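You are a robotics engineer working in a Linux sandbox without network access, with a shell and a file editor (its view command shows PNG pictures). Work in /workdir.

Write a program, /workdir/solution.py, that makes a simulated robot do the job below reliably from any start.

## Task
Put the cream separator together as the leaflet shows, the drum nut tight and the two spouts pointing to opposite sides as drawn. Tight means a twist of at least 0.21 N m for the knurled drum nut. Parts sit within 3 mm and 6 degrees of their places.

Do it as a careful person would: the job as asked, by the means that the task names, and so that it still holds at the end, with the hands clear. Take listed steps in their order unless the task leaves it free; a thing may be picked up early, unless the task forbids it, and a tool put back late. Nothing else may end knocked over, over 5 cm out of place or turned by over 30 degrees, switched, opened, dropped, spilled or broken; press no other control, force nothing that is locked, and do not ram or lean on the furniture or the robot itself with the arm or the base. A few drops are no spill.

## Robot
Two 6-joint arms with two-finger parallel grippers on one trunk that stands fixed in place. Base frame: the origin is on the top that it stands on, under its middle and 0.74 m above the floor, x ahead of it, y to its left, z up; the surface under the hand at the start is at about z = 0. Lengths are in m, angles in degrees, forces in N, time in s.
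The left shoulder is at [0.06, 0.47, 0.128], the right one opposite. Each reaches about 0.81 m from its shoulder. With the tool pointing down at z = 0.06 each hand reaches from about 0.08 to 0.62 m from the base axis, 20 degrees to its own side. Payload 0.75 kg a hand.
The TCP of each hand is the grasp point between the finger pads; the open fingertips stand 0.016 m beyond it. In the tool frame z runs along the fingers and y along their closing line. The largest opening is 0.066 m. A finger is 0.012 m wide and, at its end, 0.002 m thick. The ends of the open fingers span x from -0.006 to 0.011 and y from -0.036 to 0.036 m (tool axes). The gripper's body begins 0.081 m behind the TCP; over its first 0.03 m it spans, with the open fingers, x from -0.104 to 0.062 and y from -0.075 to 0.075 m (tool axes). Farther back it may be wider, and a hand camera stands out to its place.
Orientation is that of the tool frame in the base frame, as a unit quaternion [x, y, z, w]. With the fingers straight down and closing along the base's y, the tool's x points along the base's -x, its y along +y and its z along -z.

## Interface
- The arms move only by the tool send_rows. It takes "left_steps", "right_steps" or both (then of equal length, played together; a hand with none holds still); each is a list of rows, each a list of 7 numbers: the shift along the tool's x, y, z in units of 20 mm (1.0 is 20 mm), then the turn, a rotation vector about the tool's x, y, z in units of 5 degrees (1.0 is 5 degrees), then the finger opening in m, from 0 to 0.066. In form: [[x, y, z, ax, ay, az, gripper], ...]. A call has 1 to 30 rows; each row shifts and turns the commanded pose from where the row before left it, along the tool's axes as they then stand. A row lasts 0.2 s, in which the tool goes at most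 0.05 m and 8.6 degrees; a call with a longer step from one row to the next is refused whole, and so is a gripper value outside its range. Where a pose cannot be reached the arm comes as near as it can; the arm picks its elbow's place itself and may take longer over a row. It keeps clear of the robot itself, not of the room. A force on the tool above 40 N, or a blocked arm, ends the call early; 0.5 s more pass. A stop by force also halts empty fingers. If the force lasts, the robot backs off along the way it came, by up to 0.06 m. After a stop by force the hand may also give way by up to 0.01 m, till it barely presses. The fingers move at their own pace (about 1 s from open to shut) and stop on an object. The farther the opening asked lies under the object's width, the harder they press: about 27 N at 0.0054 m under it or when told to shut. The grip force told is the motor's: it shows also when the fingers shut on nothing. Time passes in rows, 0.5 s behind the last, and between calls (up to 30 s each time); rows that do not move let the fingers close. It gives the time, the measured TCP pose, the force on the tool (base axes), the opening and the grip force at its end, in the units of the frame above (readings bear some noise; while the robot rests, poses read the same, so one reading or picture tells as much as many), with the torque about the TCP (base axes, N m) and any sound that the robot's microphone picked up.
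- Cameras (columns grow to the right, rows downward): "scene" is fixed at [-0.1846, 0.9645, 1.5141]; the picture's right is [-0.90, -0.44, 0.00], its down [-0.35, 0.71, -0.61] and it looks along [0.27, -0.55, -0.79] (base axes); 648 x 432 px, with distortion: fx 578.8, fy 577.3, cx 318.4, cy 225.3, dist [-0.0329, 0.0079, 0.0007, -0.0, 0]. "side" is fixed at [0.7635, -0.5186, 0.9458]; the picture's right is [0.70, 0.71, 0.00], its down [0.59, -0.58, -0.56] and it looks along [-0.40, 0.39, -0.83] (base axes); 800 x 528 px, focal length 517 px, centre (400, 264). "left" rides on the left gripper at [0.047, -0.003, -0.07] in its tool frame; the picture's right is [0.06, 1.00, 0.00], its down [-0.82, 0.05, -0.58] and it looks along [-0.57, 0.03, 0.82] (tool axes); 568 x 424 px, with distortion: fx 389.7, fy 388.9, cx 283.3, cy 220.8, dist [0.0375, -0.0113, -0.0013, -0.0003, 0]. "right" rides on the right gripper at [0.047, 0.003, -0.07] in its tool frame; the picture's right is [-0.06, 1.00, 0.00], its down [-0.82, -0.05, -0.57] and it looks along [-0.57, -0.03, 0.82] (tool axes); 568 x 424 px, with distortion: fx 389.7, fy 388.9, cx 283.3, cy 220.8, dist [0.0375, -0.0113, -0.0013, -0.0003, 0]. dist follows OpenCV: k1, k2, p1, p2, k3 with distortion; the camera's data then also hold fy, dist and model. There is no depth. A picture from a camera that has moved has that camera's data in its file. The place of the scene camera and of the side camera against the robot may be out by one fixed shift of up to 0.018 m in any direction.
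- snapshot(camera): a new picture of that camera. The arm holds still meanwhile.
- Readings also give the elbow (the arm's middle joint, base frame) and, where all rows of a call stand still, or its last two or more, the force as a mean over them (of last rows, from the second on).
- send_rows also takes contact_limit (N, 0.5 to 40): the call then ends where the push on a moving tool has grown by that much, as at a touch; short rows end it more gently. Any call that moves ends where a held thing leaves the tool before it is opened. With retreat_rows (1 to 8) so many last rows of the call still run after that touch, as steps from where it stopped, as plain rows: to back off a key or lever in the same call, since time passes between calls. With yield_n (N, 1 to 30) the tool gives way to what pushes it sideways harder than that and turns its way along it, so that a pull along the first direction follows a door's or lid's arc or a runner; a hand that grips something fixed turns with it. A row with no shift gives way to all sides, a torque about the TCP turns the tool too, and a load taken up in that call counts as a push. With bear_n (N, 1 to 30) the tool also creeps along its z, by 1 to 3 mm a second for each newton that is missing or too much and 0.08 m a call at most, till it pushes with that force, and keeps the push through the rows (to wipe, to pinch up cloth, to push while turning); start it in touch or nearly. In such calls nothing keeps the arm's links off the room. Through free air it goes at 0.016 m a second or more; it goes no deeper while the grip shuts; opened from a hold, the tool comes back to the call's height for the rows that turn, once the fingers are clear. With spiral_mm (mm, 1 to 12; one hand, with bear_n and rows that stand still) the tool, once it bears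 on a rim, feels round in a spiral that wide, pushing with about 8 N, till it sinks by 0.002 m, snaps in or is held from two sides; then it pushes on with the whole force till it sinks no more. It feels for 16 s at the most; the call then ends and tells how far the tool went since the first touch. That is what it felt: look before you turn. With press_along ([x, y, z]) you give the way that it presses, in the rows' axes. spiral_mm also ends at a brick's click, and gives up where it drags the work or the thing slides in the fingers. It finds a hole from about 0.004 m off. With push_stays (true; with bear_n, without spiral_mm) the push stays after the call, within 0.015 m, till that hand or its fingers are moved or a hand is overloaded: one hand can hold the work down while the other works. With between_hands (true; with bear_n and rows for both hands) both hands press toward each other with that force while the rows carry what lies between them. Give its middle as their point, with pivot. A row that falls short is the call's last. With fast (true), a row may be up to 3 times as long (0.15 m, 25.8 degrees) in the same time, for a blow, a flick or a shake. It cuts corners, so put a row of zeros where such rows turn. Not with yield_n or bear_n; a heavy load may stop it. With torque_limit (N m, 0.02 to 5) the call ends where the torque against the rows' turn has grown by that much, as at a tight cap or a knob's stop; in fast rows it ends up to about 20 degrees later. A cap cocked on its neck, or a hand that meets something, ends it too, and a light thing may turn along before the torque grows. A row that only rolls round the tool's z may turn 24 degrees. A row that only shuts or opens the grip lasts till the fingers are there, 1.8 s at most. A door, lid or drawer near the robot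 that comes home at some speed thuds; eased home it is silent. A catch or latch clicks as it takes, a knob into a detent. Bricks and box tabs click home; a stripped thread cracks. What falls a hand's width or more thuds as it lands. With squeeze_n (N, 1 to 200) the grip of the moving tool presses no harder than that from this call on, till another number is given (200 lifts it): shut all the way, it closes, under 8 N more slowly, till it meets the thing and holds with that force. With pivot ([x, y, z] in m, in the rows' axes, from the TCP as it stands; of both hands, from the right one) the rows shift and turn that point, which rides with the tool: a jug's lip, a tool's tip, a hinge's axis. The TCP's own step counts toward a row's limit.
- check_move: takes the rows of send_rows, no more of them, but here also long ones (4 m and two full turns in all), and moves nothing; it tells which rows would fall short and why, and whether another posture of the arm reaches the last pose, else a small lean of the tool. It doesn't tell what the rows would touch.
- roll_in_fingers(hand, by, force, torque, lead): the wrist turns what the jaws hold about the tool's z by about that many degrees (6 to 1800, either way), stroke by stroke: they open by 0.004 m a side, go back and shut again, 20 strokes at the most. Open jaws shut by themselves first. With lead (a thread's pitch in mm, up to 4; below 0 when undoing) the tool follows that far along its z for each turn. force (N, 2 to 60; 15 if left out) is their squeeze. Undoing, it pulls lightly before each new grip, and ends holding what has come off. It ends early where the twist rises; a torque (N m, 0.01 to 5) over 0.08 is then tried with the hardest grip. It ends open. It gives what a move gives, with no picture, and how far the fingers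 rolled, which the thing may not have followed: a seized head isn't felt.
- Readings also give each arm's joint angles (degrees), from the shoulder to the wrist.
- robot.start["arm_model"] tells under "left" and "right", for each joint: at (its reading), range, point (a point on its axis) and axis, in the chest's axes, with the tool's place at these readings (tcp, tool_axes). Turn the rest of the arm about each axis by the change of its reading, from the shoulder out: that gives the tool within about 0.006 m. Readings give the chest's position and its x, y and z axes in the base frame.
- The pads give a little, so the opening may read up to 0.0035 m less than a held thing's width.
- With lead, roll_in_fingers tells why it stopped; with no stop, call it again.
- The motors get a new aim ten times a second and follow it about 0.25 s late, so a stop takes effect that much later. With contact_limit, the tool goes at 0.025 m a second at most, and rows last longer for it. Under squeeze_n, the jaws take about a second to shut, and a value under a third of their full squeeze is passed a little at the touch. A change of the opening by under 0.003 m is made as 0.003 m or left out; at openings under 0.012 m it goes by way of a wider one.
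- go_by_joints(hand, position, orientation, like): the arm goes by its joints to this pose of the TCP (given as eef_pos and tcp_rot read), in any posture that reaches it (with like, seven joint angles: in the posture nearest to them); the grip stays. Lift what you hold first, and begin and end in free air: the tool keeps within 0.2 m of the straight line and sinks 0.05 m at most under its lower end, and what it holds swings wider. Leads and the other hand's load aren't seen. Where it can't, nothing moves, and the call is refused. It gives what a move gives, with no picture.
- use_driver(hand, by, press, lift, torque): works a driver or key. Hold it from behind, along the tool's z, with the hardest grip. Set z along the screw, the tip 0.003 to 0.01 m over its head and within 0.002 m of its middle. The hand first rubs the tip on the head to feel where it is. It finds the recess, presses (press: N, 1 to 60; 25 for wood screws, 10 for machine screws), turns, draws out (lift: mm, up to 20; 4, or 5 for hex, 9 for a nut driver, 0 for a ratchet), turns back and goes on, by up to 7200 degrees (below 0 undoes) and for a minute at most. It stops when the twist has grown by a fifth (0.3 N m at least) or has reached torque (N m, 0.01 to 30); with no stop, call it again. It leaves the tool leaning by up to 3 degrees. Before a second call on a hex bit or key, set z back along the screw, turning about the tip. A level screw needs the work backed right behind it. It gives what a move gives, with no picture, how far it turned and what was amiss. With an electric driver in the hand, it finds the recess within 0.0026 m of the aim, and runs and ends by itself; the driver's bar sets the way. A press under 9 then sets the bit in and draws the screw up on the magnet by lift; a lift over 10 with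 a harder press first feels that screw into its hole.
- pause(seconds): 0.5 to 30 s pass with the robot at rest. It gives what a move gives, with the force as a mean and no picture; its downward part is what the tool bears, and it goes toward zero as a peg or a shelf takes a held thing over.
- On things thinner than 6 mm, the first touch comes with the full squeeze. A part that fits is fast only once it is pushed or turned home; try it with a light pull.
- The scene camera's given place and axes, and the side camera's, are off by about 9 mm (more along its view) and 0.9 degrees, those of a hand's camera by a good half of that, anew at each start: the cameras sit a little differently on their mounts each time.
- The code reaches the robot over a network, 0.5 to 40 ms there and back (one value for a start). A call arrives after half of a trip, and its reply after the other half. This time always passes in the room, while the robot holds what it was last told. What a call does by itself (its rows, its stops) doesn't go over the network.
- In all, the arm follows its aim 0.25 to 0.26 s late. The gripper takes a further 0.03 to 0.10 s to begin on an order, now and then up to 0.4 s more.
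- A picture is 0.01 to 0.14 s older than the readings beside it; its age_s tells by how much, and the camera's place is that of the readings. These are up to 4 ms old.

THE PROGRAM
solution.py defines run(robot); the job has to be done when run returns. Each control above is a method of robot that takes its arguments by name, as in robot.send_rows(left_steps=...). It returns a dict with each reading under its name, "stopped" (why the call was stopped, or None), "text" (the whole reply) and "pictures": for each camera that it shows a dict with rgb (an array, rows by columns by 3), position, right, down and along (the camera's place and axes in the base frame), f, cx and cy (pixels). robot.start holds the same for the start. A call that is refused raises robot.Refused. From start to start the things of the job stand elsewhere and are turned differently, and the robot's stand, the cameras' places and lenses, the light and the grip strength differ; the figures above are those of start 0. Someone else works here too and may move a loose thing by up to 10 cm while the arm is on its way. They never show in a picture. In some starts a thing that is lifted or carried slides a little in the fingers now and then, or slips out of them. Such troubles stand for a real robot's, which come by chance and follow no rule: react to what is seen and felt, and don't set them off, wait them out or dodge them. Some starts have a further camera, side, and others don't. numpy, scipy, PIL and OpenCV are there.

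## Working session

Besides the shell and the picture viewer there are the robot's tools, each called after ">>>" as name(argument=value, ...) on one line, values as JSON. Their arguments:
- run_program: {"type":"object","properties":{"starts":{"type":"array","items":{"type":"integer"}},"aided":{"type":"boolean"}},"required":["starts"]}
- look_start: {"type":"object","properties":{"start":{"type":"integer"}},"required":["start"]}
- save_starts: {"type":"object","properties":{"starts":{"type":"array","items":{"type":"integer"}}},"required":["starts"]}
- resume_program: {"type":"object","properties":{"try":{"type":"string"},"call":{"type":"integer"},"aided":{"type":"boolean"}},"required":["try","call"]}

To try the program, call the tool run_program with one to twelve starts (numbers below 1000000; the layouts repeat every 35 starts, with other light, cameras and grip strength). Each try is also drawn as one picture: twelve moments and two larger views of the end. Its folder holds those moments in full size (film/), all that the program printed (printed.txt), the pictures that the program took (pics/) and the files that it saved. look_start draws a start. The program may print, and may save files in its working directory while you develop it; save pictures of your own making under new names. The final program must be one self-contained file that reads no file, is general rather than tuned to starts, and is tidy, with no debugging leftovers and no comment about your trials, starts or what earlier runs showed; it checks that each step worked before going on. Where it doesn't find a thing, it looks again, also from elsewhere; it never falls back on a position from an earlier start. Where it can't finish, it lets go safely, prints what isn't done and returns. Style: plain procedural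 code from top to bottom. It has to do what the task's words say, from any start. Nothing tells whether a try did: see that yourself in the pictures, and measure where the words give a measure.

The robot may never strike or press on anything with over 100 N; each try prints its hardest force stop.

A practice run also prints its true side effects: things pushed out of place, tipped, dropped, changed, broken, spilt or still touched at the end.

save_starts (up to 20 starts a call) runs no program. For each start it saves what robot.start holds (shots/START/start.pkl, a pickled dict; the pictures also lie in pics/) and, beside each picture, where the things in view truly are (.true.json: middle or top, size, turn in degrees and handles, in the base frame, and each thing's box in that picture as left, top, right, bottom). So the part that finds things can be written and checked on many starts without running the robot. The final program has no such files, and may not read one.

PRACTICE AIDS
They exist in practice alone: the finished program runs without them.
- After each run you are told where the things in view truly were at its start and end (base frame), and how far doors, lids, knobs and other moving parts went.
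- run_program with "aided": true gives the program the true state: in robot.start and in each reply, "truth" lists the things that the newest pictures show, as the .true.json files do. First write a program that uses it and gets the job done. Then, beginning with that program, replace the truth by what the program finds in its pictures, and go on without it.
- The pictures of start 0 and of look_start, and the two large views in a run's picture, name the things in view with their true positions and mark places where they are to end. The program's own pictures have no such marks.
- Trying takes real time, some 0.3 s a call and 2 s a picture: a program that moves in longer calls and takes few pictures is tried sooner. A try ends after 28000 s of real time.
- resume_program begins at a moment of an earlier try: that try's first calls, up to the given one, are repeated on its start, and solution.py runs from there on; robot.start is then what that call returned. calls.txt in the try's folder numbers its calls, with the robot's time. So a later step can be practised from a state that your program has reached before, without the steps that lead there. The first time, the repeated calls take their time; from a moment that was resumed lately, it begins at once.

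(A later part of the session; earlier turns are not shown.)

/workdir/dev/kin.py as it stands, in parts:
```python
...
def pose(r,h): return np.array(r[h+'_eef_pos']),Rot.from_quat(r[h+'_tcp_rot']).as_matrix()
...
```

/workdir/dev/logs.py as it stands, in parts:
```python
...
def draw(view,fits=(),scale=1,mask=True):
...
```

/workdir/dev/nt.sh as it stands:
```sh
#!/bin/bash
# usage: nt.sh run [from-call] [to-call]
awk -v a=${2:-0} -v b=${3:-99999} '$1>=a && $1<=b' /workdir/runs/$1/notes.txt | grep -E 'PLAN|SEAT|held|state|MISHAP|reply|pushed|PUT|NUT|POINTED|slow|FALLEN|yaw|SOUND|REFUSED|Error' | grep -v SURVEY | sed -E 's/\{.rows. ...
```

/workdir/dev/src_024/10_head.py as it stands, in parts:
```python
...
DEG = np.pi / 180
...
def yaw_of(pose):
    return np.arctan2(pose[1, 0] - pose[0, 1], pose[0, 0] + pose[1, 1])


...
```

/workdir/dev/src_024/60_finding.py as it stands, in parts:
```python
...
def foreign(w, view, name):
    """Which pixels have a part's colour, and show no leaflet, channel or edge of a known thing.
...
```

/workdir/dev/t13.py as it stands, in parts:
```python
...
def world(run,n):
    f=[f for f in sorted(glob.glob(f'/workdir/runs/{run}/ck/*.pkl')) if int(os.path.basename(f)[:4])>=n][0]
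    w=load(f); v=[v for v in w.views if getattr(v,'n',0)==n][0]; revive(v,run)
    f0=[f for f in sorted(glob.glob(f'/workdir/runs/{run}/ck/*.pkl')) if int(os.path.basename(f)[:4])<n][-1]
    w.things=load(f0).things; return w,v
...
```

```bash
cd /workdir && cat src/30_vision.py; cat src/20_shapes.py
```

```text
# ---------------------------------------------------------------------------------------------
# Fitting shapes in pictures

def make_view(picture):
    rgb = picture["rgb"]
    told = frame(1000 * np.array(picture["position"]), Rotation.from_matrix(
        np.array([picture["right"], picture["down"], picture["along"]]).T).as_matrix())
    return Record(rgb=rgb, told=told, pose=told, light=None, directions=None, colours=None, adjusted=False,
                  focal=np.array([picture["f"], picture.get("fy", picture["f"])]),
                  centre=np.array([picture["cx"], picture["cy"]]),
                  lens=np.array(picture.get("dist", np.zeros(5))),
                  size=np.array(rgb.shape[1::-1]), covered=np.zeros(rgb.shape[:2], np.uint8))


def project(view, points):
    seen = local(view.pose, points)
    depth = np.maximum(seen[..., 2], 1.0)
    x, y = np.clip(seen[..., 0] / depth, -9, 9), np.clip(seen[..., 1] / depth, -9, 9)
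    k1, k2, p1, p2, k3 = view.lens
    r2 = np.minimum(x * x + y * y, 1.5)
    gain = 1 + r2 * (k1 + r2 * (k2 + r2 * k3))
    return view.centre + view.focal * np.stack([x * gain + 2 * p1 * x * y + p2 * (r2 + 2 * x * x),
                                                y * gain + 2 * p2 * x * y + p1 * (r2 + 2 * y * y)], -1)


def pixel_motion(view, points):
    """For each point, the 2 x 3 matrix that tells how its pixel moves when it does."""
    seen = local(view.pose, points)
    slope = seen[:, :2] / seen[:, 2:]
    axes = view.pose[:3, :3].T
    return (axes[:2] - slope[:, :, None] * axes[2]) * (view.focal / seen[:, 2:])[:, :, None]


def pixels_on_level(view, pixels, height):
    """Where the rays of these pixels meet a level plane."""
    rays = np.c_[(pixels - view.centre) / view.focal, np.ones(len(pixels))] @ view.pose[:3, :3].T
    eye = view.pose[:3, 3]
    return eye + rays * ((height - eye[2]) / np.minimum(rays[:, 2], -1e-3))[:, None]


def in_sight(view, pixels, border=4):
    inside = ((pixels > border) & (pixels < view.size - 1 - border)).all(-1)
    column, row = pixels[inside].astype(int).T
    inside[inside] = view.covered[row, column] == 0
    return inside


def hidden_by(profile, points, eye):
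    """Which points a turned profile hides from the eye; all in the profile's own frame."""
    rays = unit(eye - points)
    rays[np.abs(rays[:, 2]) < 1e-4, 2] = 1e-4
    (r, z), (dr, dz) = profile[:-1].T, np.diff(profile, axis=0).T
    t0, t1 = (z - points[:, 2:]) / rays[:, 2:], dz / rays[:, 2:]
    x0, y0 = points[:, :1] + t0 * rays[:, :1], points[:, 1:2] + t0 * rays[:, 1:2]
    x1, y1 = t1 * rays[:, :1], t1 * rays[:, 1:2]
    a, b, c = x1 * x1 + y1 * y1 - dr * dr + 1e-30, x0 * x1 + y0 * y1 - r * dr, x0 * x0 + y0 * y0 - r * r
    square = b * b - a * c
    root = np.sqrt(np.maximum(square, 0))
    hit = np.zeros(square.shape, bool)
    for s in ((root - b) / a, (-root - b) / a):
        hit |= (square > 0) & (s >= 0) & (s <= 1) & (t0 + s * t1 > 0.5)
    return hit.any(1)


def outline(form, eye, spacing):
    """Points on the edges that a shape shows to the eye, and their tangents, in its own frame."""
    points, tangents = [], []
    reach, bearing = max(length(eye[:2]), 1e-6), np.arctan2(eye[1], eye[0])
    for index, (r, z) in enumerate(form.profile):
        if r > 0 and index not in form.faint:
            count = int(np.clip(2 * np.pi * r / spacing, 10, 480))
            angles = bearing + (np.arange(count) + 0.5) * 2 * np.pi / count
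            cos, sin = np.cos(angles), np.sin(angles)
            points.append(np.stack([r * cos, r * sin, np.full(count, z)], 1))
            tangents.append(np.stack([-sin, cos, np.zeros(count)], 1))
    lines = list(form.edges)
    for index, ((r0, z0), (r1, z1)) in enumerate(zip(form.profile, form.profile[1:])):
        if z1 - z0 > 2.5 and not {index, index + 1} <= set(form.faint):
            cosine = (r0 + (r1 - r0) * (eye[2] - z0) / (z1 - z0)) / reach
            for angle in bearing + np.array([-1, 1]) * np.arccos(cosine) if abs(cosine) < 1 else ():
                side = np.array([np.cos(angle), np.sin(angle), 0])
                lines.append((r0 * side + z0 * Z, r1 * side + z1 * Z))
    for start, end in lines:
        along, ray = end - start, unit(eye - start)
        count = int(np.clip(length(along - ray * (along @ ray)) / spacing, 1, 60))
        points.append(start + along * ((np.arange(count) + 0.5) / count)[:, None])
        tangents.append(np.tile(unit(along), (count, 1)))
    points, tangents = np.vstack(points), np.vstack(tangents)
    shown = ~hidden_by(form.closed, points, eye) if len(form.profile) else slice(None)
    return points[shown], tangents[shown]


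def unhidden(points, eye, others):
    """Which points no other thing hides from the eye."""
    shown = np.ones(len(points), bool)
    rays = eye - points
    for other in others:
        form = other.shape
        offset = carry(other.pose, Z * form.height / 2) - points
        along = np.clip((offset * rays).sum(1) / (rays * rays).sum(1), 0, 1)
        near = shown & (length(offset - along[:, None] * rays) < np.hypot(form.radius, form.height / 2))
        if near.any() and len(form.profile):
            shown[near] = ~hidden_by(form.profile, local(other.pose, points[near]), local(other.pose, eye))
    return shown


def visible_edges(view, form, pose, others=(), pixel_step=3.0):
    """Edge points of a shape that the picture should show, their normals in the picture, and the
    share of its outline that they make up."""
    eye = view.pose[:3, 3]
    spacing = pixel_step * length(carry(pose, Z * form.height / 2) - eye) / view.focal[0]
    points, tangents = outline(form, local(pose, eye), spacing)
    total = max(len(points), 1)
    points, tangents = carry(pose, points), tangents @ pose[:3, :3].T
    keep = in_sight(view, project(view, points)) & (local(view.pose, points)[:, 2] > 10)
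    keep[keep] = unhidden(points[keep], eye, others)
    points, tangents = points[keep], tangents[keep]
    along = unit(project(view, points + 0.1 * tangents) - project(view, points))
    return points, along[:, ::-1] * [1, -1], len(points) / total


def direction_maps(view):
    """For each of twelve directions, how clearly each pixel lies on an edge across it."""
    if view.directions is None:
        image = cv2.GaussianBlur(view.rgb.astype(np.float32), (0, 0), 0.6)
        gain = 0.5 / np.sqrt(cv2.blur(image, (5, 5)) + 4)
        gx, gy = cv2.Sobel(image, -1, 1, 0) * gain, cv2.Sobel(image, -1, 0, 1) * gain
        xx, xy, yy = (cv2.transform(product, np.ones((1, 3))) for product in (gx * gx, gx * gy, gy * gy))
        power = xx + yy
        strength = power / (power + 0.5 * cv2.GaussianBlur(power, (0, 0), 2.5) + 2) * (view.covered == 0)
        angle = (np.arctan2(2 * xy, xx - yy) * (128 / np.pi)).round().astype(int).astype(np.uint8)
        maps = []
        for index in range(12):
            table = (255 * np.cos(np.pi * (np.arange(256) / 256 - index / 12)) ** 8).astype(np.float32)
            maps.append(cv2.GaussianBlur(strength * cv2.LUT(angle, table), (0, 0), 1.1).astype(np.uint8))
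        view.directions = np.stack(maps)
        view.directions[:, [0, -1]] = view.directions[:, :, [0, -1]] = 0
    return view.directions


def colour_maps(view):
    """Which pixels have each of the parts' colours, against the grey of the table."""
    if view.colours is None:
        rgb = cv2.GaussianBlur(view.rgb, (0, 0), 0.8) + np.float32(6)
        sample = rgb[::6, ::6][view.covered[::6, ::6] == 0]
        tint = sample.max(1) / sample.min(1)
        grey = np.median(sample[tint < max(1.35, np.quantile(tint, 0.2))], axis=0)
        r, g, b = cv2.split(rgb / grey)
        view.colours = {"red": (r > 1.45 * g) & (g < 1.3 * b), "orange": (r > 1.3 * g) & (g > 1.2 * b),
                        "yellow": (g > 1.25 * b) & (r > 0.9 * g) & (r < 1.55 * g), "blue": b > 1.3 * r}
        plain = ~np.any(list(view.colours.values()), axis=0)
        view.colours.update(black=plain & (g < 0.7), white=plain & (g > 0.5))
    return view.colours


def colour_share(view, form, fit):
    """The share of a fit's edges that have the shape's colour on one side at least."""
    sides = [np.clip(fit.pixels + k * fit.normals + 0.5, 0, view.size - 1).astype(int) for k in (-2, 2)]
    mask = colour_maps(view)[form.colour]
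    return np.mean(np.any([mask[side[:, 1], side[:, 0]] for side in sides], axis=0))


def edge_scores(view, points, normals, shifts, groups=1):
    """For each shift of the points, how well they lie on edges of the picture (0 to 1). With
    several groups of directions, a good score needs edges in each of them."""
    maps = direction_maps(view)
    layers = np.round(np.arctan2(normals[:, 1], normals[:, 0]) * 12 / np.pi).astype(np.int32) % 12
    start, motion = project(view, points) + 0.5, pixel_motion(view, points)
    column, row = (np.clip((shifts @ motion[:, k].T + start[:, k]).astype(np.int32), 0, view.size[k] - 1)
                   for k in (0, 1))
    members = (layers[:, None] * groups // 12 == np.arange(groups)).astype(np.float32)
    means = maps.ravel()[(layers * view.size[1] + row) * view.size[0] + column] @ members / (members.sum(0) + 1)
    return (means / 255).prod(1) ** (1 / groups)


def ranked_poses(view, form, poses, shifts, others=()):
    """These poses, each with the best of these shifts, in the order of how well they lie on edges."""
    ranked = []
    for pose in poses:
        points, normals, _ = visible_edges(view, form, pose, others, 6.0)
        every = len(points) // 100 + 1
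        scores = edge_scores(view, points[::every], normals[::every], shifts) if len(points) >= 10 else None
        ranked.append((0.0, pose) if scores is None else (scores.max(), moved(pose, shifts[scores.argmax()])))
    return [pose for _, pose in sorted(ranked, key=lambda entry: -entry[0])]


def sight_shifts(view, pose, across, along):
    """A grid of shifts across and along the line of sight, about a pixel and a half apart."""
    ray = pose[:3, 3] - view.pose[:3, 3]
    step = max(1.5 * length(ray) / view.focal[0], across / 14)
    side = unit(np.cross(ray, view.pose[:3, 1]))
    axes = np.array([side, np.cross(unit(ray), side), unit(ray)])
    return grid(span(across, step), span(across, step), span(along, 4 * step)) @ axes


def find_edges(view, pixels, normals, width):
    """For each pixel, the offset along its normal to the most likely edge, and that edge's strength."""
    if view.light is None:
        view.light = cv2.GaussianBlur((view.rgb / np.float32(255)) ** 2.2, (0, 0), 0.6)
    offsets = span(np.ceil(2.5 * width) + 1, 0.5)
    line = pixels[:, None] + offsets[:, None] * normals[:, None]
    beside = (normals[:, ::-1] * [1, -1])[:, None]
    colours = sum(cv2.remap(view.light, (line + k * beside).astype(np.float32), None, cv2.INTER_LINEAR,
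                            borderMode=cv2.BORDER_REPLICATE) for k in (-1, 0, 1)) / 3
    change = length(colours[:, 2:] - colours[:, :-2])
    before, middle, after = change[:, :-2], change[:, 1:-1], change[:, 2:]
    offsets, strength = offsets[2:-2], 30 * middle / (colours[:, 2:-2].mean(2) + 0.002) ** 0.77
    merit = ((middle >= after) & (middle > before)) * np.sqrt(strength) * np.exp(-0.5 * (offsets / width) ** 2)
    pick = np.arange(len(pixels)), merit.argmax(1)
    a, b, c = before[pick], middle[pick], after[pick]
    fine = np.clip(0.25 * (a - c) / np.minimum(a - 2 * b + c, -1e-6), -0.5, 0.5)
    return offsets[pick[1]] + fine, strength[pick] * (merit[pick] > 0)


def spread(shift, spin):
    """The covariance of a pose that is unsure by so much along and about each axis."""
    return np.diag(np.r_[np.ones(3) * shift, np.ones(3) * spin] ** 2)


def fit_pose(view, form, pose, others=(), slack=spread(3.0, 2 * DEG), widths=(2.0, 1.5, 1.0, 1.0),
             expected=None):
    """Draws a shape's pose onto the picture's edges, held near the expected pose by its slack.
    Gives None if too little of it is in sight."""
    start = pose if expected is None else expected
    stiffness = np.linalg.inv(slack)
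    for index, width in enumerate(widths):
        if index % 2 == 0:
            points, normals, share = visible_edges(view, form, pose, others)
            if len(points) < 20:
                return None
            own = local(pose, points)
        points = carry(pose, own)
        offsets, strength = find_edges(view, project(view, points), normals, width)
        weights = 2 * np.clip((strength - 2) / 8, 0, 1) / (1 + (offsets / (0.7 * width)) ** 2) ** 2
        shift = np.einsum("ni,nij->nj", normals, pixel_motion(view, points))
        rows = np.c_[shift, np.cross(points - pose[:3, 3], shift)]
        if len(form.profile):                  # a turn about its own axis does not show
            rows[:, 3:] -= np.outer(rows[:, 3:] @ pose[:3, 2], pose[:3, 2])
        information, pull = rows.T @ (rows * weights[:, None]), rows.T @ (weights * offsets)
        back = np.r_[start[:3, 3] - pose[:3, 3], turn_between(pose, start)]
        step = np.linalg.solve(information + stiffness, pull + stiffness @ back)
        pose = moved(pose, step[:3], step[3:])
    rest = np.linalg.solve(information + stiffness / 30, pull - information @ step)
    matched = (np.abs(offsets - rows @ step) < np.maximum(0.8, 0.25 * length(shift))) & (strength > 3)
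    return Record(pose=pose, unbiased=moved(pose, rest[:3], rest[3:]), information=information, share=share,
                  pixels=project(view, carry(pose, own)), normals=normals, matched=matched, quality=matched.mean())


# ---------------------------------------------------------------------------------------------
# Shapes: a profile (radius, height) that is turned about the z axis, or straight edges

def shape(colour, profile=(), faint=(), edges=(), box=None, rest=0.0):
    """faint: profile corners that make no edge in a picture; box: the low and high corner of
    what stands out from the profile; rest: the height at which it is laid out."""
    profile = np.array(profile, float).reshape(-1, 2)
    radius, height = profile.max(0, initial=0)
    closed = np.vstack([profile, profile[-1:] * [1, 0], profile[:1]])
    return Record(colour=colour, profile=profile, closed=closed, faint=faint, rest=rest, radius=radius, height=height,
                  edges=np.array(edges, float).reshape(-1, 2, 3), distances=None,
                  box=None if box is None else np.array(box, float))


def polyline(*corners):
    return list(zip(corners, corners[1:]))


def mirrored(edges):
    return edges + [[(x, -y, z) for x, y, z in edge] for edge in edges]


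def arc(radius, height, start, end, centre=(0, 0)):
    return polyline(*[(centre[0] + radius * np.cos(angle), centre[1] + radius * np.sin(angle), height)
                      for angle in np.linspace(start, end, 7) * DEG])


def finger_corners(opening):
    """The outline of the finger on the tool's +y side, as its hand's camera sees it."""
    corners = np.array([[15.0, 15.1, -15], [8.8, 1.55, 16.1], [8.8, 0.05, 16.1], [-1.0, -0.1, 15.9],
                        [-17.85, 4.6, -30]])
    return corners + Y * opening / 2


SHAPES = {
    "base": shape("red", [(72.1, 0), (72.1, 6), (70.1, 8), (62, 8), (53, 65), (46.6, 65), (46.6, 70),
                          (44.8, 72), (42, 72), (42.1, 65), (14, 65), (14, 67), (0, 67)], faint=(7, 10)),
    "bottom": shape("white", [(10, 0), (10, 15), (32, 15), (32, 21), (26, 21), (25, 24), (7, 24), (7, 87),
                              (5.8, 87), (5.8, 97), (5, 97), (5, 100), (0, 100)], faint=(0, 1, 8, 9, 10)),
    "seal": shape("black", [(30, 0), (30, 4), (26.3, 4), (26.3, 0), (30, 0)], faint=(4,), rest=16),
    "distributor": shape("white", [(25, 0), (25, 1.8), (13.4, 15.4), (10, 15.3), (10, 53), (9.4, 54),
                                   (7.3, 54), (7.3, 0)], faint=(5,)),
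    "disc": shape("white", [(25.5, 0), (25.5, 1.7), (13.85, 15), (10.5, 15), (10.5, 11.7), (13.85, 11.7),
                            (24.5, 0.1)], faint=(4, 6), rest=20.7),
    "top disc": shape("yellow", [(25.5, 0), (25.5, 1.7), (13.8, 14.5), (13.8, 23.1), (10.45, 23.1),
                                 (10.45, 11.7), (13.8, 11.7), (24.5, 0.1)], faint=(5, 7), rest=20.7),
    "hood": shape("white", [(31.05, 0), (31.05, 37), (18, 52), (18, 62), (7.4, 62), (7.4, 58), (14, 58), (14, 51),
                            (27.2, 36), (27.2, 0)], faint=(5, 6, 7, 8)),
    "nut": shape("yellow", [(16, 0), (16, 14), (6.25, 14), (6.25, 0)]),
    "skim spout": shape("blue", [(51, 0), (51, 60), (46.9, 60), (46.5, 65.5), (44.9, 67), (43.3, 66.9),
                                 (43.5, 55.5), (47, 55), (47.2, 38.4), (36, 38.4), (36, 35.5)],
                        box=[(50, -9, 26), (117, 9, 49)]),
    "cream spout": shape("yellow", [(51, 0), (51, 46), (46.9, 46), (46.5, 51.5), (44.9, 53), (43.3, 52.9),
                                    (43.5, 41.5), (47, 41), (47.2, 24.4), (36, 24.4), (36, 21.5)],
                         box=[(50, -9, 10), (117, 9, 35)]),
    "chamber": shape("white", [(51, 0), (51, 38), (48.5, 38), (47, 36.5), (47, 12), (24.5, 12), (24.5, 19),
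                               (22.5, 19), (21.5, 18), (21.5, 12), (0, 12)]),
    "float": shape("orange", [(20, 0), (20, 9.8), (8, 9.8), (8, 22.8), (7, 24), (0, 24)]),
    "bowl": shape("white", [(46.5, 0), (46.5, 8), (85.9, 35.3), (85.9, 72.1), (82.3, 72.1), (82.3, 35.4),
                            (48, 10.1), (11, 10.1), (11, 28), (7.4, 28), (6, 26.5), (6, 10)], faint=(0, 1, 11)),
    "tap": shape("black", [(5.5, 0), (5.5, 59.6), (11, 59.6), (11, 82), (9, 84), (0, 84)], faint=(1,)),
    "holder": shape("white", [(26, 0), (26.1, 5.3), (10.9, 7), (11.1, 27.6), (6.1, 27.6), (6, 5)], faint=(5,)),
    "peg": shape("blue", [(14, 0), (14, 22), (10, 36), (0, 36)]),
    "seal stand": shape("white", [(50, 0), (50, 6), (40, 16), (0, 16)]),
    "arm foot": shape("black", [(110, 0), (110, 20), (60, 20), (60, 150), (0, 150)]),
    "pole": shape("black", [(52, 0), (52, 90), (25, 90), (25, 600), (0, 600)]),
    "leaflet": shape("white", box=[(0, -212, 0), (170, 212, 305)]),
}

# Edges that tell how a thing is turned about its axis
LEAFLET_LEAN = turn(27 * DEG * Y)
MARKS = {
    "base": mirrored(arc(3.8, 11, 0, 360, (47.1, 47.1)) + arc(3.8, 11, 0, 360, (-47.1, 47.1))),
    "bottom": (polyline(*[(10.8 * x, 10.8 * y, 0) for x, y in ((1, 1), (-1, 1), (-1, -1), (1, -1), (1, 1))])
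               + mirrored([[(x, 10.8, z), (x, 10.8, z + 5)] for x in (-10.8, 10.8) for z in (0, 2, 4, 6, 8, 10)])),
    "skim spout": mirrored([[(53, y, 48), (115, y, 38)] for y in (6.3, 8.9)]),
    "cream spout": mirrored([[(53, y, 34), (115, y, 22)] for y in (6.3, 8.9)]),
    "seal": mirrored([[(-33, y, 0), (33, y, 0)] for y in (14.5, 21.7)]
                     + polyline((-36, 0, -10), (-36, 40, -10), (36, 40, -10), (36, 0, -10))),
    "leaflet": mirrored(polyline((0, 0, 2), (0, 210, 2), LEAFLET_LEAN @ (0, 210, 290))),
}
```

```bash
cd /workdir && cat dev/t15.py; ls runs/024_start59/ck | tail -8; W=200 dev/nt.sh 024_start59 270 330 | head -30
```

```text
"""detection benchmark"""
import sys; sys.path.insert(0,'/workdir/dev')
from t13 import *
import t13, logs
from multiprocessing import Pool
B='''44,163,disc,383,228 44,167,disc,383,228 45,130,disc,426,189 45,134,disc,426,189 47,135,disc,356,204 47,139,disc,356,204 51,66,disc,381,169
63,186,disc,500,130 45,56,disc,323,33 44,99,disc,296,229 43,57,disc,452,197 48,104,disc,403,133 52,95,disc,355,347 71,276,disc,351,249 71,278,disc,351,249
44,141,bottom,301,-152 44,137,bottom,301,-152 71,157,bottom,230,-96 71,161,bottom,230,-96 47,243,bottom,427,-140 48,148,float,541,-83 48,150,float,541,-83 71,324,float,540,-10 71,317,float,540,-10
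50,59,nut,0,0 50,65,nut,0,0 45,175,tap,524,-272 63,58,tap,523,-103 47,96,top disc,472,-9 47,191,hood,692,205 52,76,hood,421,189 44,207,skim spout,365,-204 63,234,seal,254,-100 46,87,distributor,402,240 51,119,cream spout,539,-328'''.replace('top disc','top_disc').replace(' spout','_spout').split()
def prepare(run,n):
    w,view=world('023_start'+run,int(n))
    f=[f for f in sorted(glob.glob(f'/workdir/runs/023_start{run}/ck/*.pkl')) if int(os.path.basename(f)[:4])>=int(n)][0]
    later=load(f)
    w.things=[t for t in w.things if t.state not in('held','gone')]
    w.things=[t for t in w.things if not any(s.thing.name==t.name and length((s.thing.pose-t.pose)[:3,3])<8 for s in view.sightings)]+[s.thing for s in view.sightings]
    for t in w.things:
        if t.state=='gone': t.state='standing'
    return w,view
def one(spec):
    run,n,name,x,y=spec.split(','); name=name.replace('_',' '); w,view=prepare(run,n); t=time.time()
    F=fallen_fits(w,view,name); t=time.time()-t; form=SHAPES[name]; keep=[]
    for f in F:
        if all(length((f.pose-g.pose)[:3,3])>form.radius for g in keep): keep.append(f)
    hit=[i for i,f in enumerate(keep) if min(length(carry(f.pose,Z*form.height*k)[:2]-[float(x),float(y)]) for k in (0,.5))<15]
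    txt=f'{"OK " if hit[:1]==[0] else "ok " if hit else "-- "}{spec} {t:.0f}s '+' | '.join(f'{f.pose[:3,3].round()} L{lean_of(f.pose)/DEG:.0f} q{f.quality:.2f} sh{f.share:.2f} low{lowest(form,f.pose):.0f} m{merit(f):.2f}' for f in keep[:2])
    im=draw(view,[(f.pixels,str(i),[(0,255,0),(0,0,255),(255,0,0)][i]) for i,f in enumerate(keep[:3])],1,False)
    cv2.putText(im,spec,(5,15),0,.5,(0,255,255),1); cv2.imwrite(f'/workdir/dev/v/b_{run}_{n}.png',im); return txt
if __name__=='__main__':
    for t in Pool(2).imap(one,[b for b in B if not sys.argv[1:] or any(a in b for a in sys.argv[1:])],1): print(t,flush=True)
0261_done11.pkl
0268_hold11.pkl
0274_entry11.pkl
0280_done12.pkl
0288_hold12.pkl
0290_mishap.pkl
0318_giveup.pkl
0319_end.pkl
270 490 held left q 0.9 share 0.8 change [-0.2 -0.8 -0.4] [0. -0.2 -0.0] fit-hold [-0.1 0.1 0.1] lean [-0.1 0.1] w 26.7
275 501 state lower 9.3 [0.2 0.3 1.9] yaw -24.2 lean [0.3 0.0] F [1.3, -3.5, 4.0]
276 502 state lower 3.5 [0.9 -0.4 0.1] yaw -24.2 lean [0.1 0.2] F [2.8, -4.9, 9.2]
280 507 SEAT top disc 0.9 123 [0.2 1.0 123.4] lean [0.1 -0.3] mate [-0.1 1.0]
280 507 PLAN hood standing [446. 109. 0.] lean 0 ('left', '', 'tilt', 35, 'place', -54, 'cost', 3.9)
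288 520 FALLEN drop hood row 5 of 13
290 524 MISHAP DROPPED
295 531 FALLEN? hood 295 0
297 550 FALLEN? hood 297 0
299 564 FALLEN? hood 299 0
301 579 FALLEN? hood 301 0
303 596 FALLEN? hood 303 0
305 613 FALLEN? hood 305 0
307 625 FALLEN? hood 307 0
310 641 FALLEN? hood 310 0
312 657 FALLEN? hood 312 0
314 668 FALLEN? hood 314 0
316 684 FALLEN? hood 316 0
318 704 FALLEN? hood 318 0
318 704 MISHAP the hood is not found
318 704 MISHAP the hood is not found
```

```bash
cd /workdir && cat dev/t13.py; cat > dev/t21.py <<'E'
import sys; sys.path.insert(0,'/workdir/dev')
from t13 import *
run='024_start59'; ims=[]
for n in (295,297,299,301):
    w,view=world(run,n)
    w.things=[t for t in w.things if t.state not in('held','gone')]
    free=foreign(w,view,'hood')
    im=draw(view,[],1,False); im2=im.copy(); im2[~free]=(0,0,120)
    ims.append(np.hstack([im,im2]))
    print(n,view.pose[:3,3], w.leaflet.pose[:3,3], yaw_of(w.leaflet.pose)/DEG)
cv2.imwrite('/workdir/dev/v/h59.png',np.vstack(ims[:3]))
E
python dev/t21.py
```

```text
"""usage: t13.py run view name x y : why fallen_fits does or does not find a part near x, y"""
import sys; sys.path.insert(0,'/workdir/dev')
from logs import *
def world(run,n):
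    f=[f for f in sorted(glob.glob(f'/workdir/runs/{run}/ck/*.pkl')) if int(os.path.basename(f)[:4])>=n][0]
    w=load(f); v=[v for v in w.views if getattr(v,'n',0)==n][0]; revive(v,run)
    f0=[f for f in sorted(glob.glob(f'/workdir/runs/{run}/ck/*.pkl')) if int(os.path.basename(f)[:4])<n][-1]
    w.things=load(f0).things; return w,v
if __name__=='__main__':
  ims=[]
  for spec in sys.argv[1:]:
    run,n,name,x,y=spec.split(','); w,view=world('023_start'+run,int(n)); at=np.array([float(x),float(y)])
    form,stances=SHAPES[name],[]; size,free=np.hypot(form.radius,form.height/2),unexplained(view,form.colour)
    for lean in np.arange(0,181,10)*DEG:
        for way in np.linspace(0,2*np.pi,int(36*np.sin(lean))+1,endpoint=False):
            pose=frame(rotation=turn(lean*np.array([np.cos(way),np.sin(way),0]))); stances.append(raised(pose,3-lowest(form,pose)))
    small=shrunk(view,free,min(0.07*view.pose[2,3]/size,1)); C=candidates(small,form,small.covered==0,stances)
    print(spec,len(C),'scale',small.size); F=[]
    for i,pose in enumerate(apart(form,C,24,8)):
        middle=carry(pose,Z*form.height/2)
        if length(middle[:2]-at)>50: continue
        leans=[turned_about(pose,middle,pose[:3,:3]@lean) for lean in grid(*[span(6,3)*DEG]*2,[0])]
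        fit=best_fit(view,form,None,leans,sight_shifts(view,pose,0.12*size+2,20),present(w)); fit=fit and locate(view,form,fit.pose,4,present(w))
        if fit: print(' ',i,middle.round(),pose[:3,2],'->',fit.pose[:3,3].round(),fit.pose[:3,2],f'q{fit.quality:.2f} sh{fit.share:.2f} col{colour_share(view,form,fit):.2f} low{lowest(form,fit.pose):.0f} n{len(fit.pixels)}'); F.append(fit)
    im=draw(view,[(f.pixels,'') for f in sorted(F,key=lambda f:-merit(f))[:1]],2); im[cv2.resize(free.astype(np.uint8),None,fx=2,fy=2)==0]//=2
    c=(project(view,np.r_[at,20][None])[0]*2).astype(int); c=np.clip(c,200,np.array(im.shape[1::-1])-200); ims.append(im[c[1]-200:c[1]+200,c[0]-200:c[0]+200])
  cv2.imwrite('/workdir/dev/v/a.png',np.hstack(ims))
295 [193.95 175.65 344.08] [604. -22.   0.] 0.0
297 [236.51  96.46 321.37] [604. -22.   0.] 0.0
299 [266.81 218.03 342.61] [604. -22.   0.] 0.0
301 [364.55 355.48 343.3 ] [604. -22.   0.] 0.0
```

View /workdir/dev/v/h59.png

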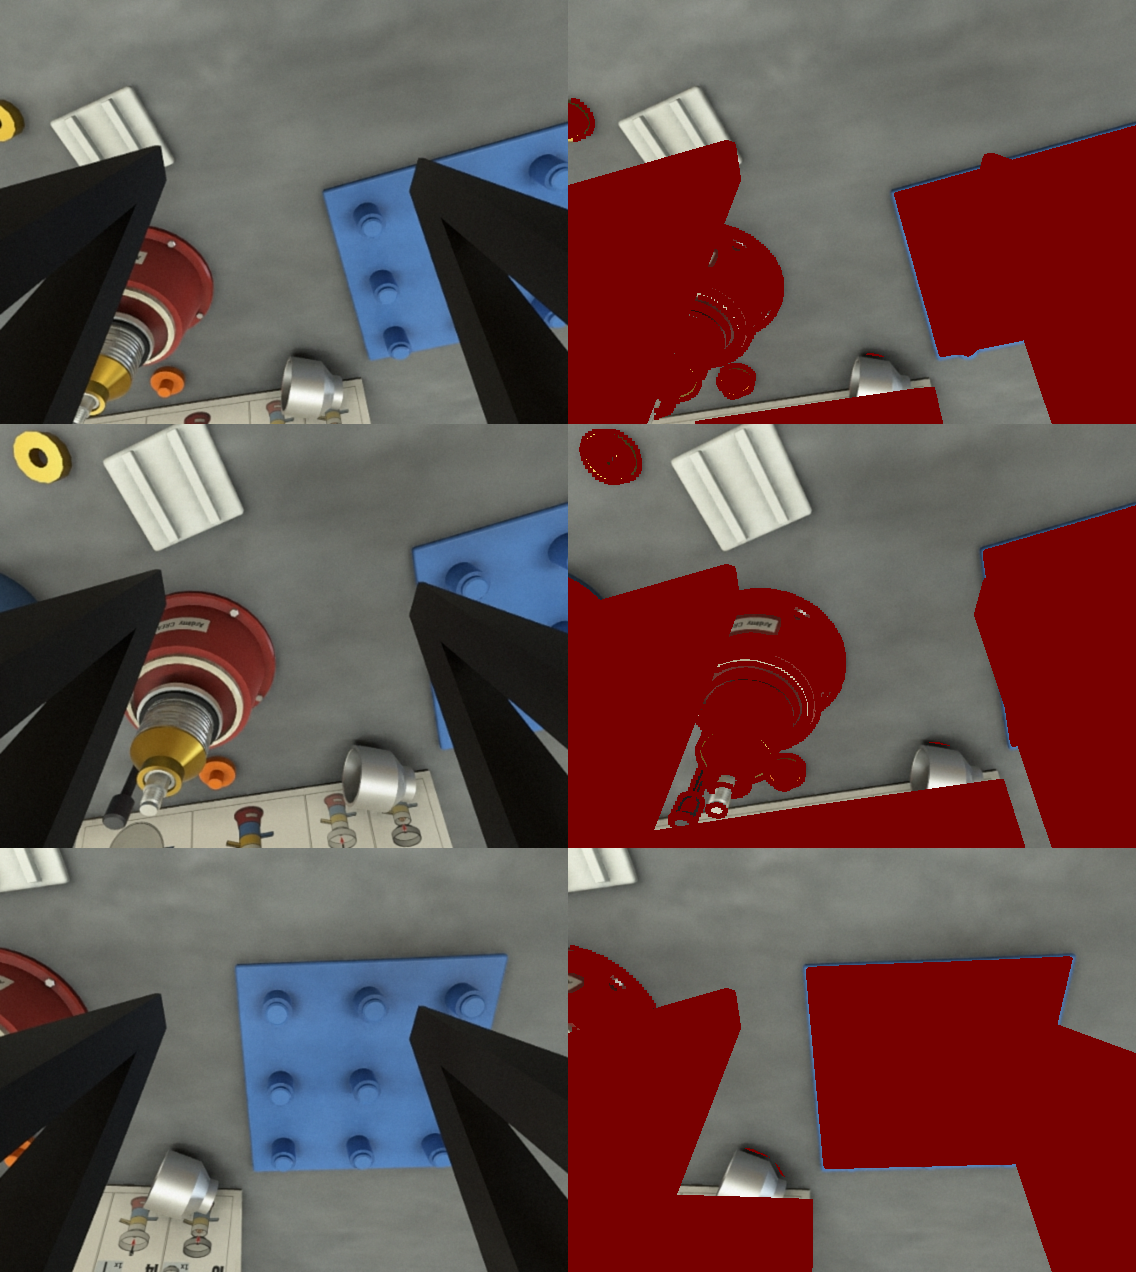

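```bash
cd /workdir && cat src/35_room.py; cat src/40_motion.py; cat dev/ed.py
```

```text
# ---------------------------------------------------------------------------------------------
# Keeping clear of things

TIPS = np.array([3.9, 0.0, 16.0])      # the middle between the fingertips, in the tool's frame
FAR = 40.0                             # wider gaps all count the same
HAND_BOXES = np.array([[(-22, -76, -108), (24, 76, -81)], [(24, -12, -92), (64, 12, -66)],
                       [(-106, -32, -145), (-22, 32, -83)], [(-40, -35, -230), (35, 35, -108)]], float)


def box_points(box, step=16):
    points = grid(*[np.linspace(low, high, int((high - low) / step) + 2) for low, high in box.T])
    return points[((points == box[0]) | (points == box[1])).any(1)]


def hand_points(opening, tips=True):
    """Points all over the hand, in the tool's frame."""
    points = [box_points(box) for box in HAND_BOXES]
    for back in (0, 6) * tips + (12, 18, 25, 33, 42, 52, 62, 74, 86):
        flare = min(back, 60)
        across = np.linspace(-1 - 0.37 * flare, 8.8 + 0.2 * flare + 10 * (back > 50), 3 + back // 25)
        faces = opening / 2 + np.array([0.1 * flare, 1.5 + 0.433 * flare])
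        points.append(grid(across, np.r_[faces, -faces], [TIPS[2] - back]))
    return np.vstack(points)


def shape_points(form):
    """Points all over a shape, in its own frame."""
    points = [] if form.box is None else [box_points(form.box, 12)]
    for start, end in zip(form.profile, form.profile[1:]):
        for r, z in np.linspace(start, end, int(length(end - start) / 15) + 1, endpoint=False):
            angles = np.linspace(0, 2 * np.pi, int(r / 2.2) + 5)
            points.append(np.c_[r * np.cos(angles), r * np.sin(angles), np.full(len(angles), z)])
    return np.vstack(points)


def load_points(arm):
    """Points all over the hand and what it holds."""
    points = hand_points(arm.width if arm.held else max(arm.opening, arm.width))
    return np.vstack([points, carry(arm.hold, shape_points(arm.held.shape))]) if arm.held else points


def gaps_to(thing, points):
    """How far each point is from a thing."""
    form, own = thing.shape, local(thing.pose, points)
    gaps = np.full(points.shape[:-1], FAR)
    if len(form.profile):
        if form.distances is None:
            free = np.ones((int(2 * (form.height + 2 * FAR)), int(2 * (form.radius + FAR))), np.uint8)
            cv2.fillPoly(free, [np.round(2 * (form.closed + [0, FAR])).astype(np.int32)], 0)
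            form.distances = cv2.distanceTransform(free, cv2.DIST_L2, 5) / 2
        rows, columns = form.distances.shape
        gaps = form.distances[np.clip(2 * (own[..., 2] + FAR) + 0.5, 0, rows - 1).astype(int),
                              np.minimum(2 * np.hypot(own[..., 0], own[..., 1]) + 0.5, columns - 1).astype(int)]
    if form.box is not None:
        gaps = np.minimum(gaps, length(own - np.clip(own, *form.box)))
    return gaps


def present(w, *but):
    return [thing for thing in w.things if thing.state != "gone" and not any(thing is other for other in but)]


def other_arm(w, arm):
    return w.arms[HANDS[1 - HANDS.index(arm.hand)]]


def arm_points(arm, q, cloud):
    """Points all over the forearm, and those of a cloud that rides with the tool."""
    tool, axes, joints = chain(arm.hand, q)
    sides = 35 * np.array([axes[2], np.cross(axes[2], axes[3])])
    forearm = np.linspace(joints[2], joints[3], 11)[:, None] + np.vstack([sides, -sides])
    return carry(arm.stand, np.vstack([carry(tool, cloud), forearm.reshape(-1, 3)]))


def room(w, arm, path, cloud, *but):
    """For each of these joint angles, the narrowest gap between the arm and what is around it."""
    points = np.array([arm_points(arm, q, cloud) for q in path])
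    low, high = points.min((0, 1)), points.max((0, 1))
    gaps = np.minimum(points[..., 2].min(1) - w.floor, FAR)
    for thing in present(w, arm.held, *but) + w.fixtures:
        form = thing.shape
        middle = carry(thing.pose, Z * form.height / 2)
        if form.box is not None or (length(middle - np.clip(middle, low, high))
                                    < np.hypot(form.radius, form.height / 2) + FAR):
            gaps = np.minimum(gaps, gaps_to(thing, points).min(1) - 5 * (thing.name == "tap"))
    other = other_arm(w, arm)
    if other.held:
        tree = cKDTree(arm_points(other, true_joints(other), load_points(other)))
        gaps = np.minimum(gaps, tree.query(points, distance_upper_bound=2 * FAR)[0].min(1) - 20)
    return gaps


# ---------------------------------------------------------------------------------------------
# Moving the soft arms

WIDE = 66.0
SAG = np.array([0, -0.22, -0.11, -1.0, -0.7, 0]) * DEG        # per N m of weight on the joint
FRICTION = np.array([0.17, 0.49, 0.82, 0.16, 0.33, 0.23]) * DEG
FRICTION_PER_LOAD = np.array([0, 0.1, -0.09, 0, 0, 0]) * DEG
LEAST_MOVE = np.array([0.05, 0.06, 0.06, 0.1, 0.08, 0.1]) * DEG   # a joint sticks on anything less
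ROW_SHIFT, ROW_TURN = 48.0, 8.3 * DEG
MARGIN = 20.0                                                 # the gap that is kept on the way


def make_arm(hand):
    return Record(hand=hand, read=None, width=WIDE, opening=WIDE, command=None, lost=True,
                  goal=None, side=np.zeros(6), trail=np.zeros((2, 6)), twist=0.0,
                  errors=np.zeros(17), offsets=np.zeros(6), stand=np.eye(4),
                  told_mount=None, seen_mount=None, mount=None, mount_quality=-1.0, blank=None,
                  held=None, hold=None, unsure=None)


def take_reading(w, reading):
    for hand, arm in w.arms.items():
        arm.read = read_joints(reading, hand)
        arm.width = 1000 * reading[hand + "_gripper_width"]
        arm.twist = read_pose(reading, hand)[:3, 2] @ reading[hand + "_moment"]
    return reading


def trailing(arm, q):
    """How far each joint's aim has to be ahead of the joint to move it backward and forward."""
    pose, axes, points = chain(arm.hand, q)
    shoulder, elbow, wrist = points[1:4]
    centres = np.array([(shoulder + elbow) / 2, (elbow + wrist) / 2, wrist + 80 * pose[:3, 2]])
    masses = np.array([0.8, 0.7, 0.8]) * (np.arange(3) >= np.array([[3], [0], [1], [2], [2], [3]]))
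    levers = np.einsum("jm,jmk->jk", masses, centres - points[:, None]) / 1000
    load = (np.cross(levers, -9.81 * Z) * axes).sum(1)
    friction = FRICTION + FRICTION_PER_LOAD * np.abs(load)
    return SAG * load + np.array([-friction, friction]) + arm.trail


def renew_aim(w, arm):
    """In free air, sets the arm's aim outright, since rows drift and after a stop it is known only roughly."""
    try:
        take_reading(w, w.robot.go_by_joints(
            hand=arm.hand, position=(arm.command[:3, 3] / 1000).tolist(),
            orientation=Rotation.from_matrix(arm.command[:3, :3]).as_quat().tolist(),
            like=np.insert(arm.read * JOINT_SIGNS[arm.hand] / DEG, 2, 0).tolist()))
        arm.lost, arm.goal = False, None
    except w.robot.Refused:
        pass


def send_poses(w, arm, poses, **options):
    """Sends the arm's aim through these poses."""
    rows, aims = [], [arm.command]
    for pose in poses:
        shift, spin = pose[:3, 3] - aims[-1][:3, 3], turn_between(aims[-1], pose)
        count = int(max(length(shift) / ROW_SHIFT, length(spin) / ROW_TURN)) + 1
        for _ in range(count):
            axes = aims[-1][:3, :3]
            rows.append(np.r_[shift @ axes / 20 / count, spin @ axes / (5 * DEG) / count,
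                              arm.opening / 1000].round(9).tolist())
            aims.append(moved(aims[-1], shift / count, spin / count))
    for first in range(0, len(rows), 30):
        before = chain(arm.hand, arm.read)[0]
        reading = take_reading(w, w.robot.send_rows(**{arm.hand + "_steps": rows[first:first + 30]}, **options))
        now = chain(arm.hand, arm.read)[0]
        if "bear_n" in options:
            aims[-1] = moved(aims[first], now[:3, 3] - before[:3, 3], turn_between(before, now))
            arm.lost, arm.goal = True, None
        elif reading["stopped"]:
            arm.command, arm.lost, arm.goal = now, True, None
            raise Mishap(reading["stopped"].split(";")[0])
    arm.command = aims[-1]


def drive(w, arm, path, free=True):
    """Takes the arm through these true joint angles, aiming ahead by what each joint trails.
    In free air it learns from where the arm ends."""
    if arm.goal is None:
        arm.goal, arm.side = arm.read, np.zeros(6)
    goals, aims = [arm.goal], []
    for q in path:
        goal = q - arm.offsets
        going = np.abs(goal - arm.goal) > LEAST_MOVE
        arm.goal, arm.side = np.where(going, goal, arm.goal), np.where(going, np.sign(goal - arm.goal), arm.side)
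        back, forth = trailing(arm, goal)
        aims.append(goal + (forth + back) / 2 + arm.side * (forth - back) / 2)
        goals.append(arm.goal)
    send_poses(w, arm, [chain(arm.hand, aim)[0] for aim in aims + aims[-1:]])
    if free and not arm.lost:
        ways = np.ptp(goals, axis=0)
        miss = np.clip(goal - arm.read, -DEG, DEG) * (ways > 0)
        arm.trail += np.where([arm.side < 0, arm.side > 0], 0.5, 0.25 if ways.max() > 10 * DEG else 0.0) * miss


def set_fingers(w, arm, opening, squeeze=200):
    arm.opening = opening
    send_poses(w, arm, [arm.command], squeeze_n=squeeze)


def eased(count):
    """Shares of a way for so many rows, with a soft start and end."""
    speeds = np.minimum(np.minimum(np.arange(count) + 0.7, np.arange(count)[::-1] + 0.35), 2)
    return np.cumsum(speeds) / speeds.sum()


def joint_path(arm, start, end):
    """Joint angles from start to end, moving all joints evenly."""
    poses = [tool_pose(arm, q) for q in np.linspace(start, end, 4)]
    far = sum(max(length(b[:3, 3] - a[:3, 3]) / 36, length(turn_between(a, b)) / (7.4 * DEG))
              for a, b in zip(poses, poses[1:]))
    return [start + (end - start) * share for share in eased(int(far + 2.5))]


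def straight_path(arm, start, end, pace):
    """Joint angles along the straight line between two tool poses, at so many mm a row."""
    shift, spin = end[:3, 3] - start[:3, 3], turn_between(start, end)
    far = max(length(shift) / pace, length(spin) / (5 * DEG))
    path = [joints_for(arm, moved(start, shift * share, spin * share)) for share in eased(int(far + 2.2))]
    if any(q is None for q in path):
        raise Mishap("a place is out of reach")
    return path


def glide(w, arm, pose, pace=12.0, free=True):
    """Moves the tool straight to a pose."""
    drive(w, arm, straight_path(arm, tool_pose(arm), pose, pace), free)


def rise(w, arm, pose, height, free=False):
    """Takes the tool straight up to so high above this pose, or as far as the arm reaches."""
    for height in np.arange(height, 3, -3):
        if joints_for(arm, raised(pose, height)) is not None:
            return glide(w, arm, raised(pose, height), 7, free)


def run_up(arm, pose, point, height):
    """A pose above this one from which all joints come to it in motion, so that none sticks.
    The given point of the tool comes straight down."""
    centre = carry(pose, point)
    outward = unit((centre - SHOULDER[arm.hand]) * [1, 1, 0])
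    return raised(turned_about(pose, centre, 1.2 * DEG * outward), height)


def settle(w, arm, pose, point, across, up, tries=5):
    """Comes down to a pose again and again, until a point of the tool is near enough to its place."""
    for attempt in range(tries):
        miss = carry(pose, point) - carry(tool_pose(arm), point)
        if length(miss[:2]) < across * (1 + 0.12 * attempt) and abs(miss[2]) < up:
            return
        start = run_up(arm, pose, point, 9)
        drive(w, arm, straight_path(arm, tool_pose(arm), start, 12) + straight_path(arm, start, pose, 3.5))


def lifted(arm, q, height, reach):
    """Joint angles with the tool at least this high and the wrist at most this far out."""
    pose = chain(arm.hand, q)[0]
    pose[2, 3] = max(pose[2, 3], height)
    wrist = pose[:3, 3] - WRIST_TO_TOOL * pose[:3, 2] - SHOULDER[arm.hand]
    reach = min(reach, np.sqrt(max(588 ** 2 - wrist[2] ** 2, 100)))
    pose[:2, 3] -= unit(wrist[:2]) * max(length(wrist[:2]) - reach, 0)
    q = unchain(arm.hand, pose)
    return np.clip(q, *(JOINT_RANGE + arm.offsets + np.array([[3], [-3]]) * DEG))


def waypoints(arm, q):
    """Joint angles to pass on a way from or to these: higher, nearer to the shoulder, or aside."""
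    pose = tool_pose(arm, q)
    shifts = np.vstack([grid((-80, 0, 80), (-80, 0, 80), (5, 50)), grid((-35, 0, 35), (-35, 0, 35), [20]),
                        np.outer((-50, -110, -170), pose[:3, 2])])
    aside = [joints_for(arm, moved(pose, shift)) for shift in shifts]
    return ([lifted(arm, q, *limits) for limits in grid((110, 160, 210, 260, 320, 380), (600, 400, 280))]
            + [q for q in aside if q is not None and joint_room(arm, q) > 3 * DEG])


def clear_way(w, arm, start, goal):
    """The shortest path that keeps the margin to everything, or most of it, if there is one. Near
    its ends the gap may be as narrow as it is there."""
    cloud = load_points(arm)
    stops = np.array([start, goal, *np.unique(np.round(waypoints(arm, start) + waypoints(arm, goal), 3), axis=0)])
    places, ends = np.array([tool_pose(arm, q)[:3, 3] for q in stops]), room(w, arm, stops[:2], cloud)

    def margins(path):
        ways = length(np.array([tool_pose(arm, q)[:3, 3] for q in path])[:, None] - places[:2])
        return room(w, arm, path, cloud) / np.clip((0.7 * ends + 0.2 * ways).min(1), 1, MARGIN)

    rows = 2.5 + np.maximum(length(places[:, None] - places) / 36, np.abs(stops[:, None] - stops).max(2) / (7 * DEG))
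    kept, checked = np.minimum.outer(*[np.r_[1, margins(stops[1:])]] * 2), set()
    for least in (1, 0.7, 0.4):
        while (onward := dijkstra(rows * (kept >= least), indices=1, return_predecessors=True)[1])[0] >= 0:
            legs = [(0, onward[0])]
            while legs[-1][1] != 1:
                legs.append((legs[-1][1], onward[legs[-1][1]]))
            for a, b in set(legs) - checked:
                kept[a, b] = kept[b, a] = margins(np.linspace(stops[a], stops[b], int(2 * rows[a, b]))[1:]).min()
                checked.add((a, b))
            if all(kept[leg] >= least for leg in legs):
                return [q for a, b in legs for q in joint_path(arm, stops[a], stops[b])]
    return None


def travel(w, arm, pose):
    """Takes the tool to a pose, clear of everything. Where it is hemmed in, it first goes straight up."""
    if arm.lost:
        renew_aim(w, arm)
    goal = joints_for(arm, pose)
    if goal is None:
        raise Mishap("a place is out of reach")
    for _ in range(4):
        path = clear_way(w, arm, true_joints(arm), goal)
        if path:
            return drive(w, arm, path)
        if room(w, arm, [true_joints(arm)], load_points(arm))[0] > MARGIN:
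            break
        rise(w, arm, tool_pose(arm), 35)
    raise Mishap("there is no clear way")


def around_shoulder(arm, bearing, reach, height, yaw=0.0, tilt=0.0):
    return frame(SHOULDER[arm.hand] * [1, 1, 0] + turn(bearing * Z) @ [reach, 0, height],
                 pointing(bearing + yaw, tilt))


def park(w, arm):
    travel(w, arm, around_shoulder(arm, 0, 260, 260))


def take_turn(w, arm):
    """Makes this the arm that works; the other one waits at its own side."""
    if w.working is not None and w.working is not arm:
        park(w, w.working)
    w.working = arm
    return arm
def sub(f,a,b):
    f='/workdir/'+f; s=open(f).read(); assert s.count(a)==1,(f,s.count(a),a); open(f,'w').write(s.replace(a,b))
def redo(f,name,text):
    import re
    f='/workdir/'+f; s=open(f).read(); m=re.search(r'^def '+name+r'\(.*?(?=^\S|\Z)',s[:],re.S|re.M)
    a=s.index('def '+name+'(') if s.startswith('def '+name+'(') else s.index('\ndef '+name+'(')+1
    m=re.search(r'\n\n\n(?=\S)',s[a:]); b=a+m.start() if m else len(s.rstrip('\n'))
    open(f,'w').write(s[:a]+text.strip('\n')+s[b:] if text.strip() else s[:a-3]+s[b:])
```

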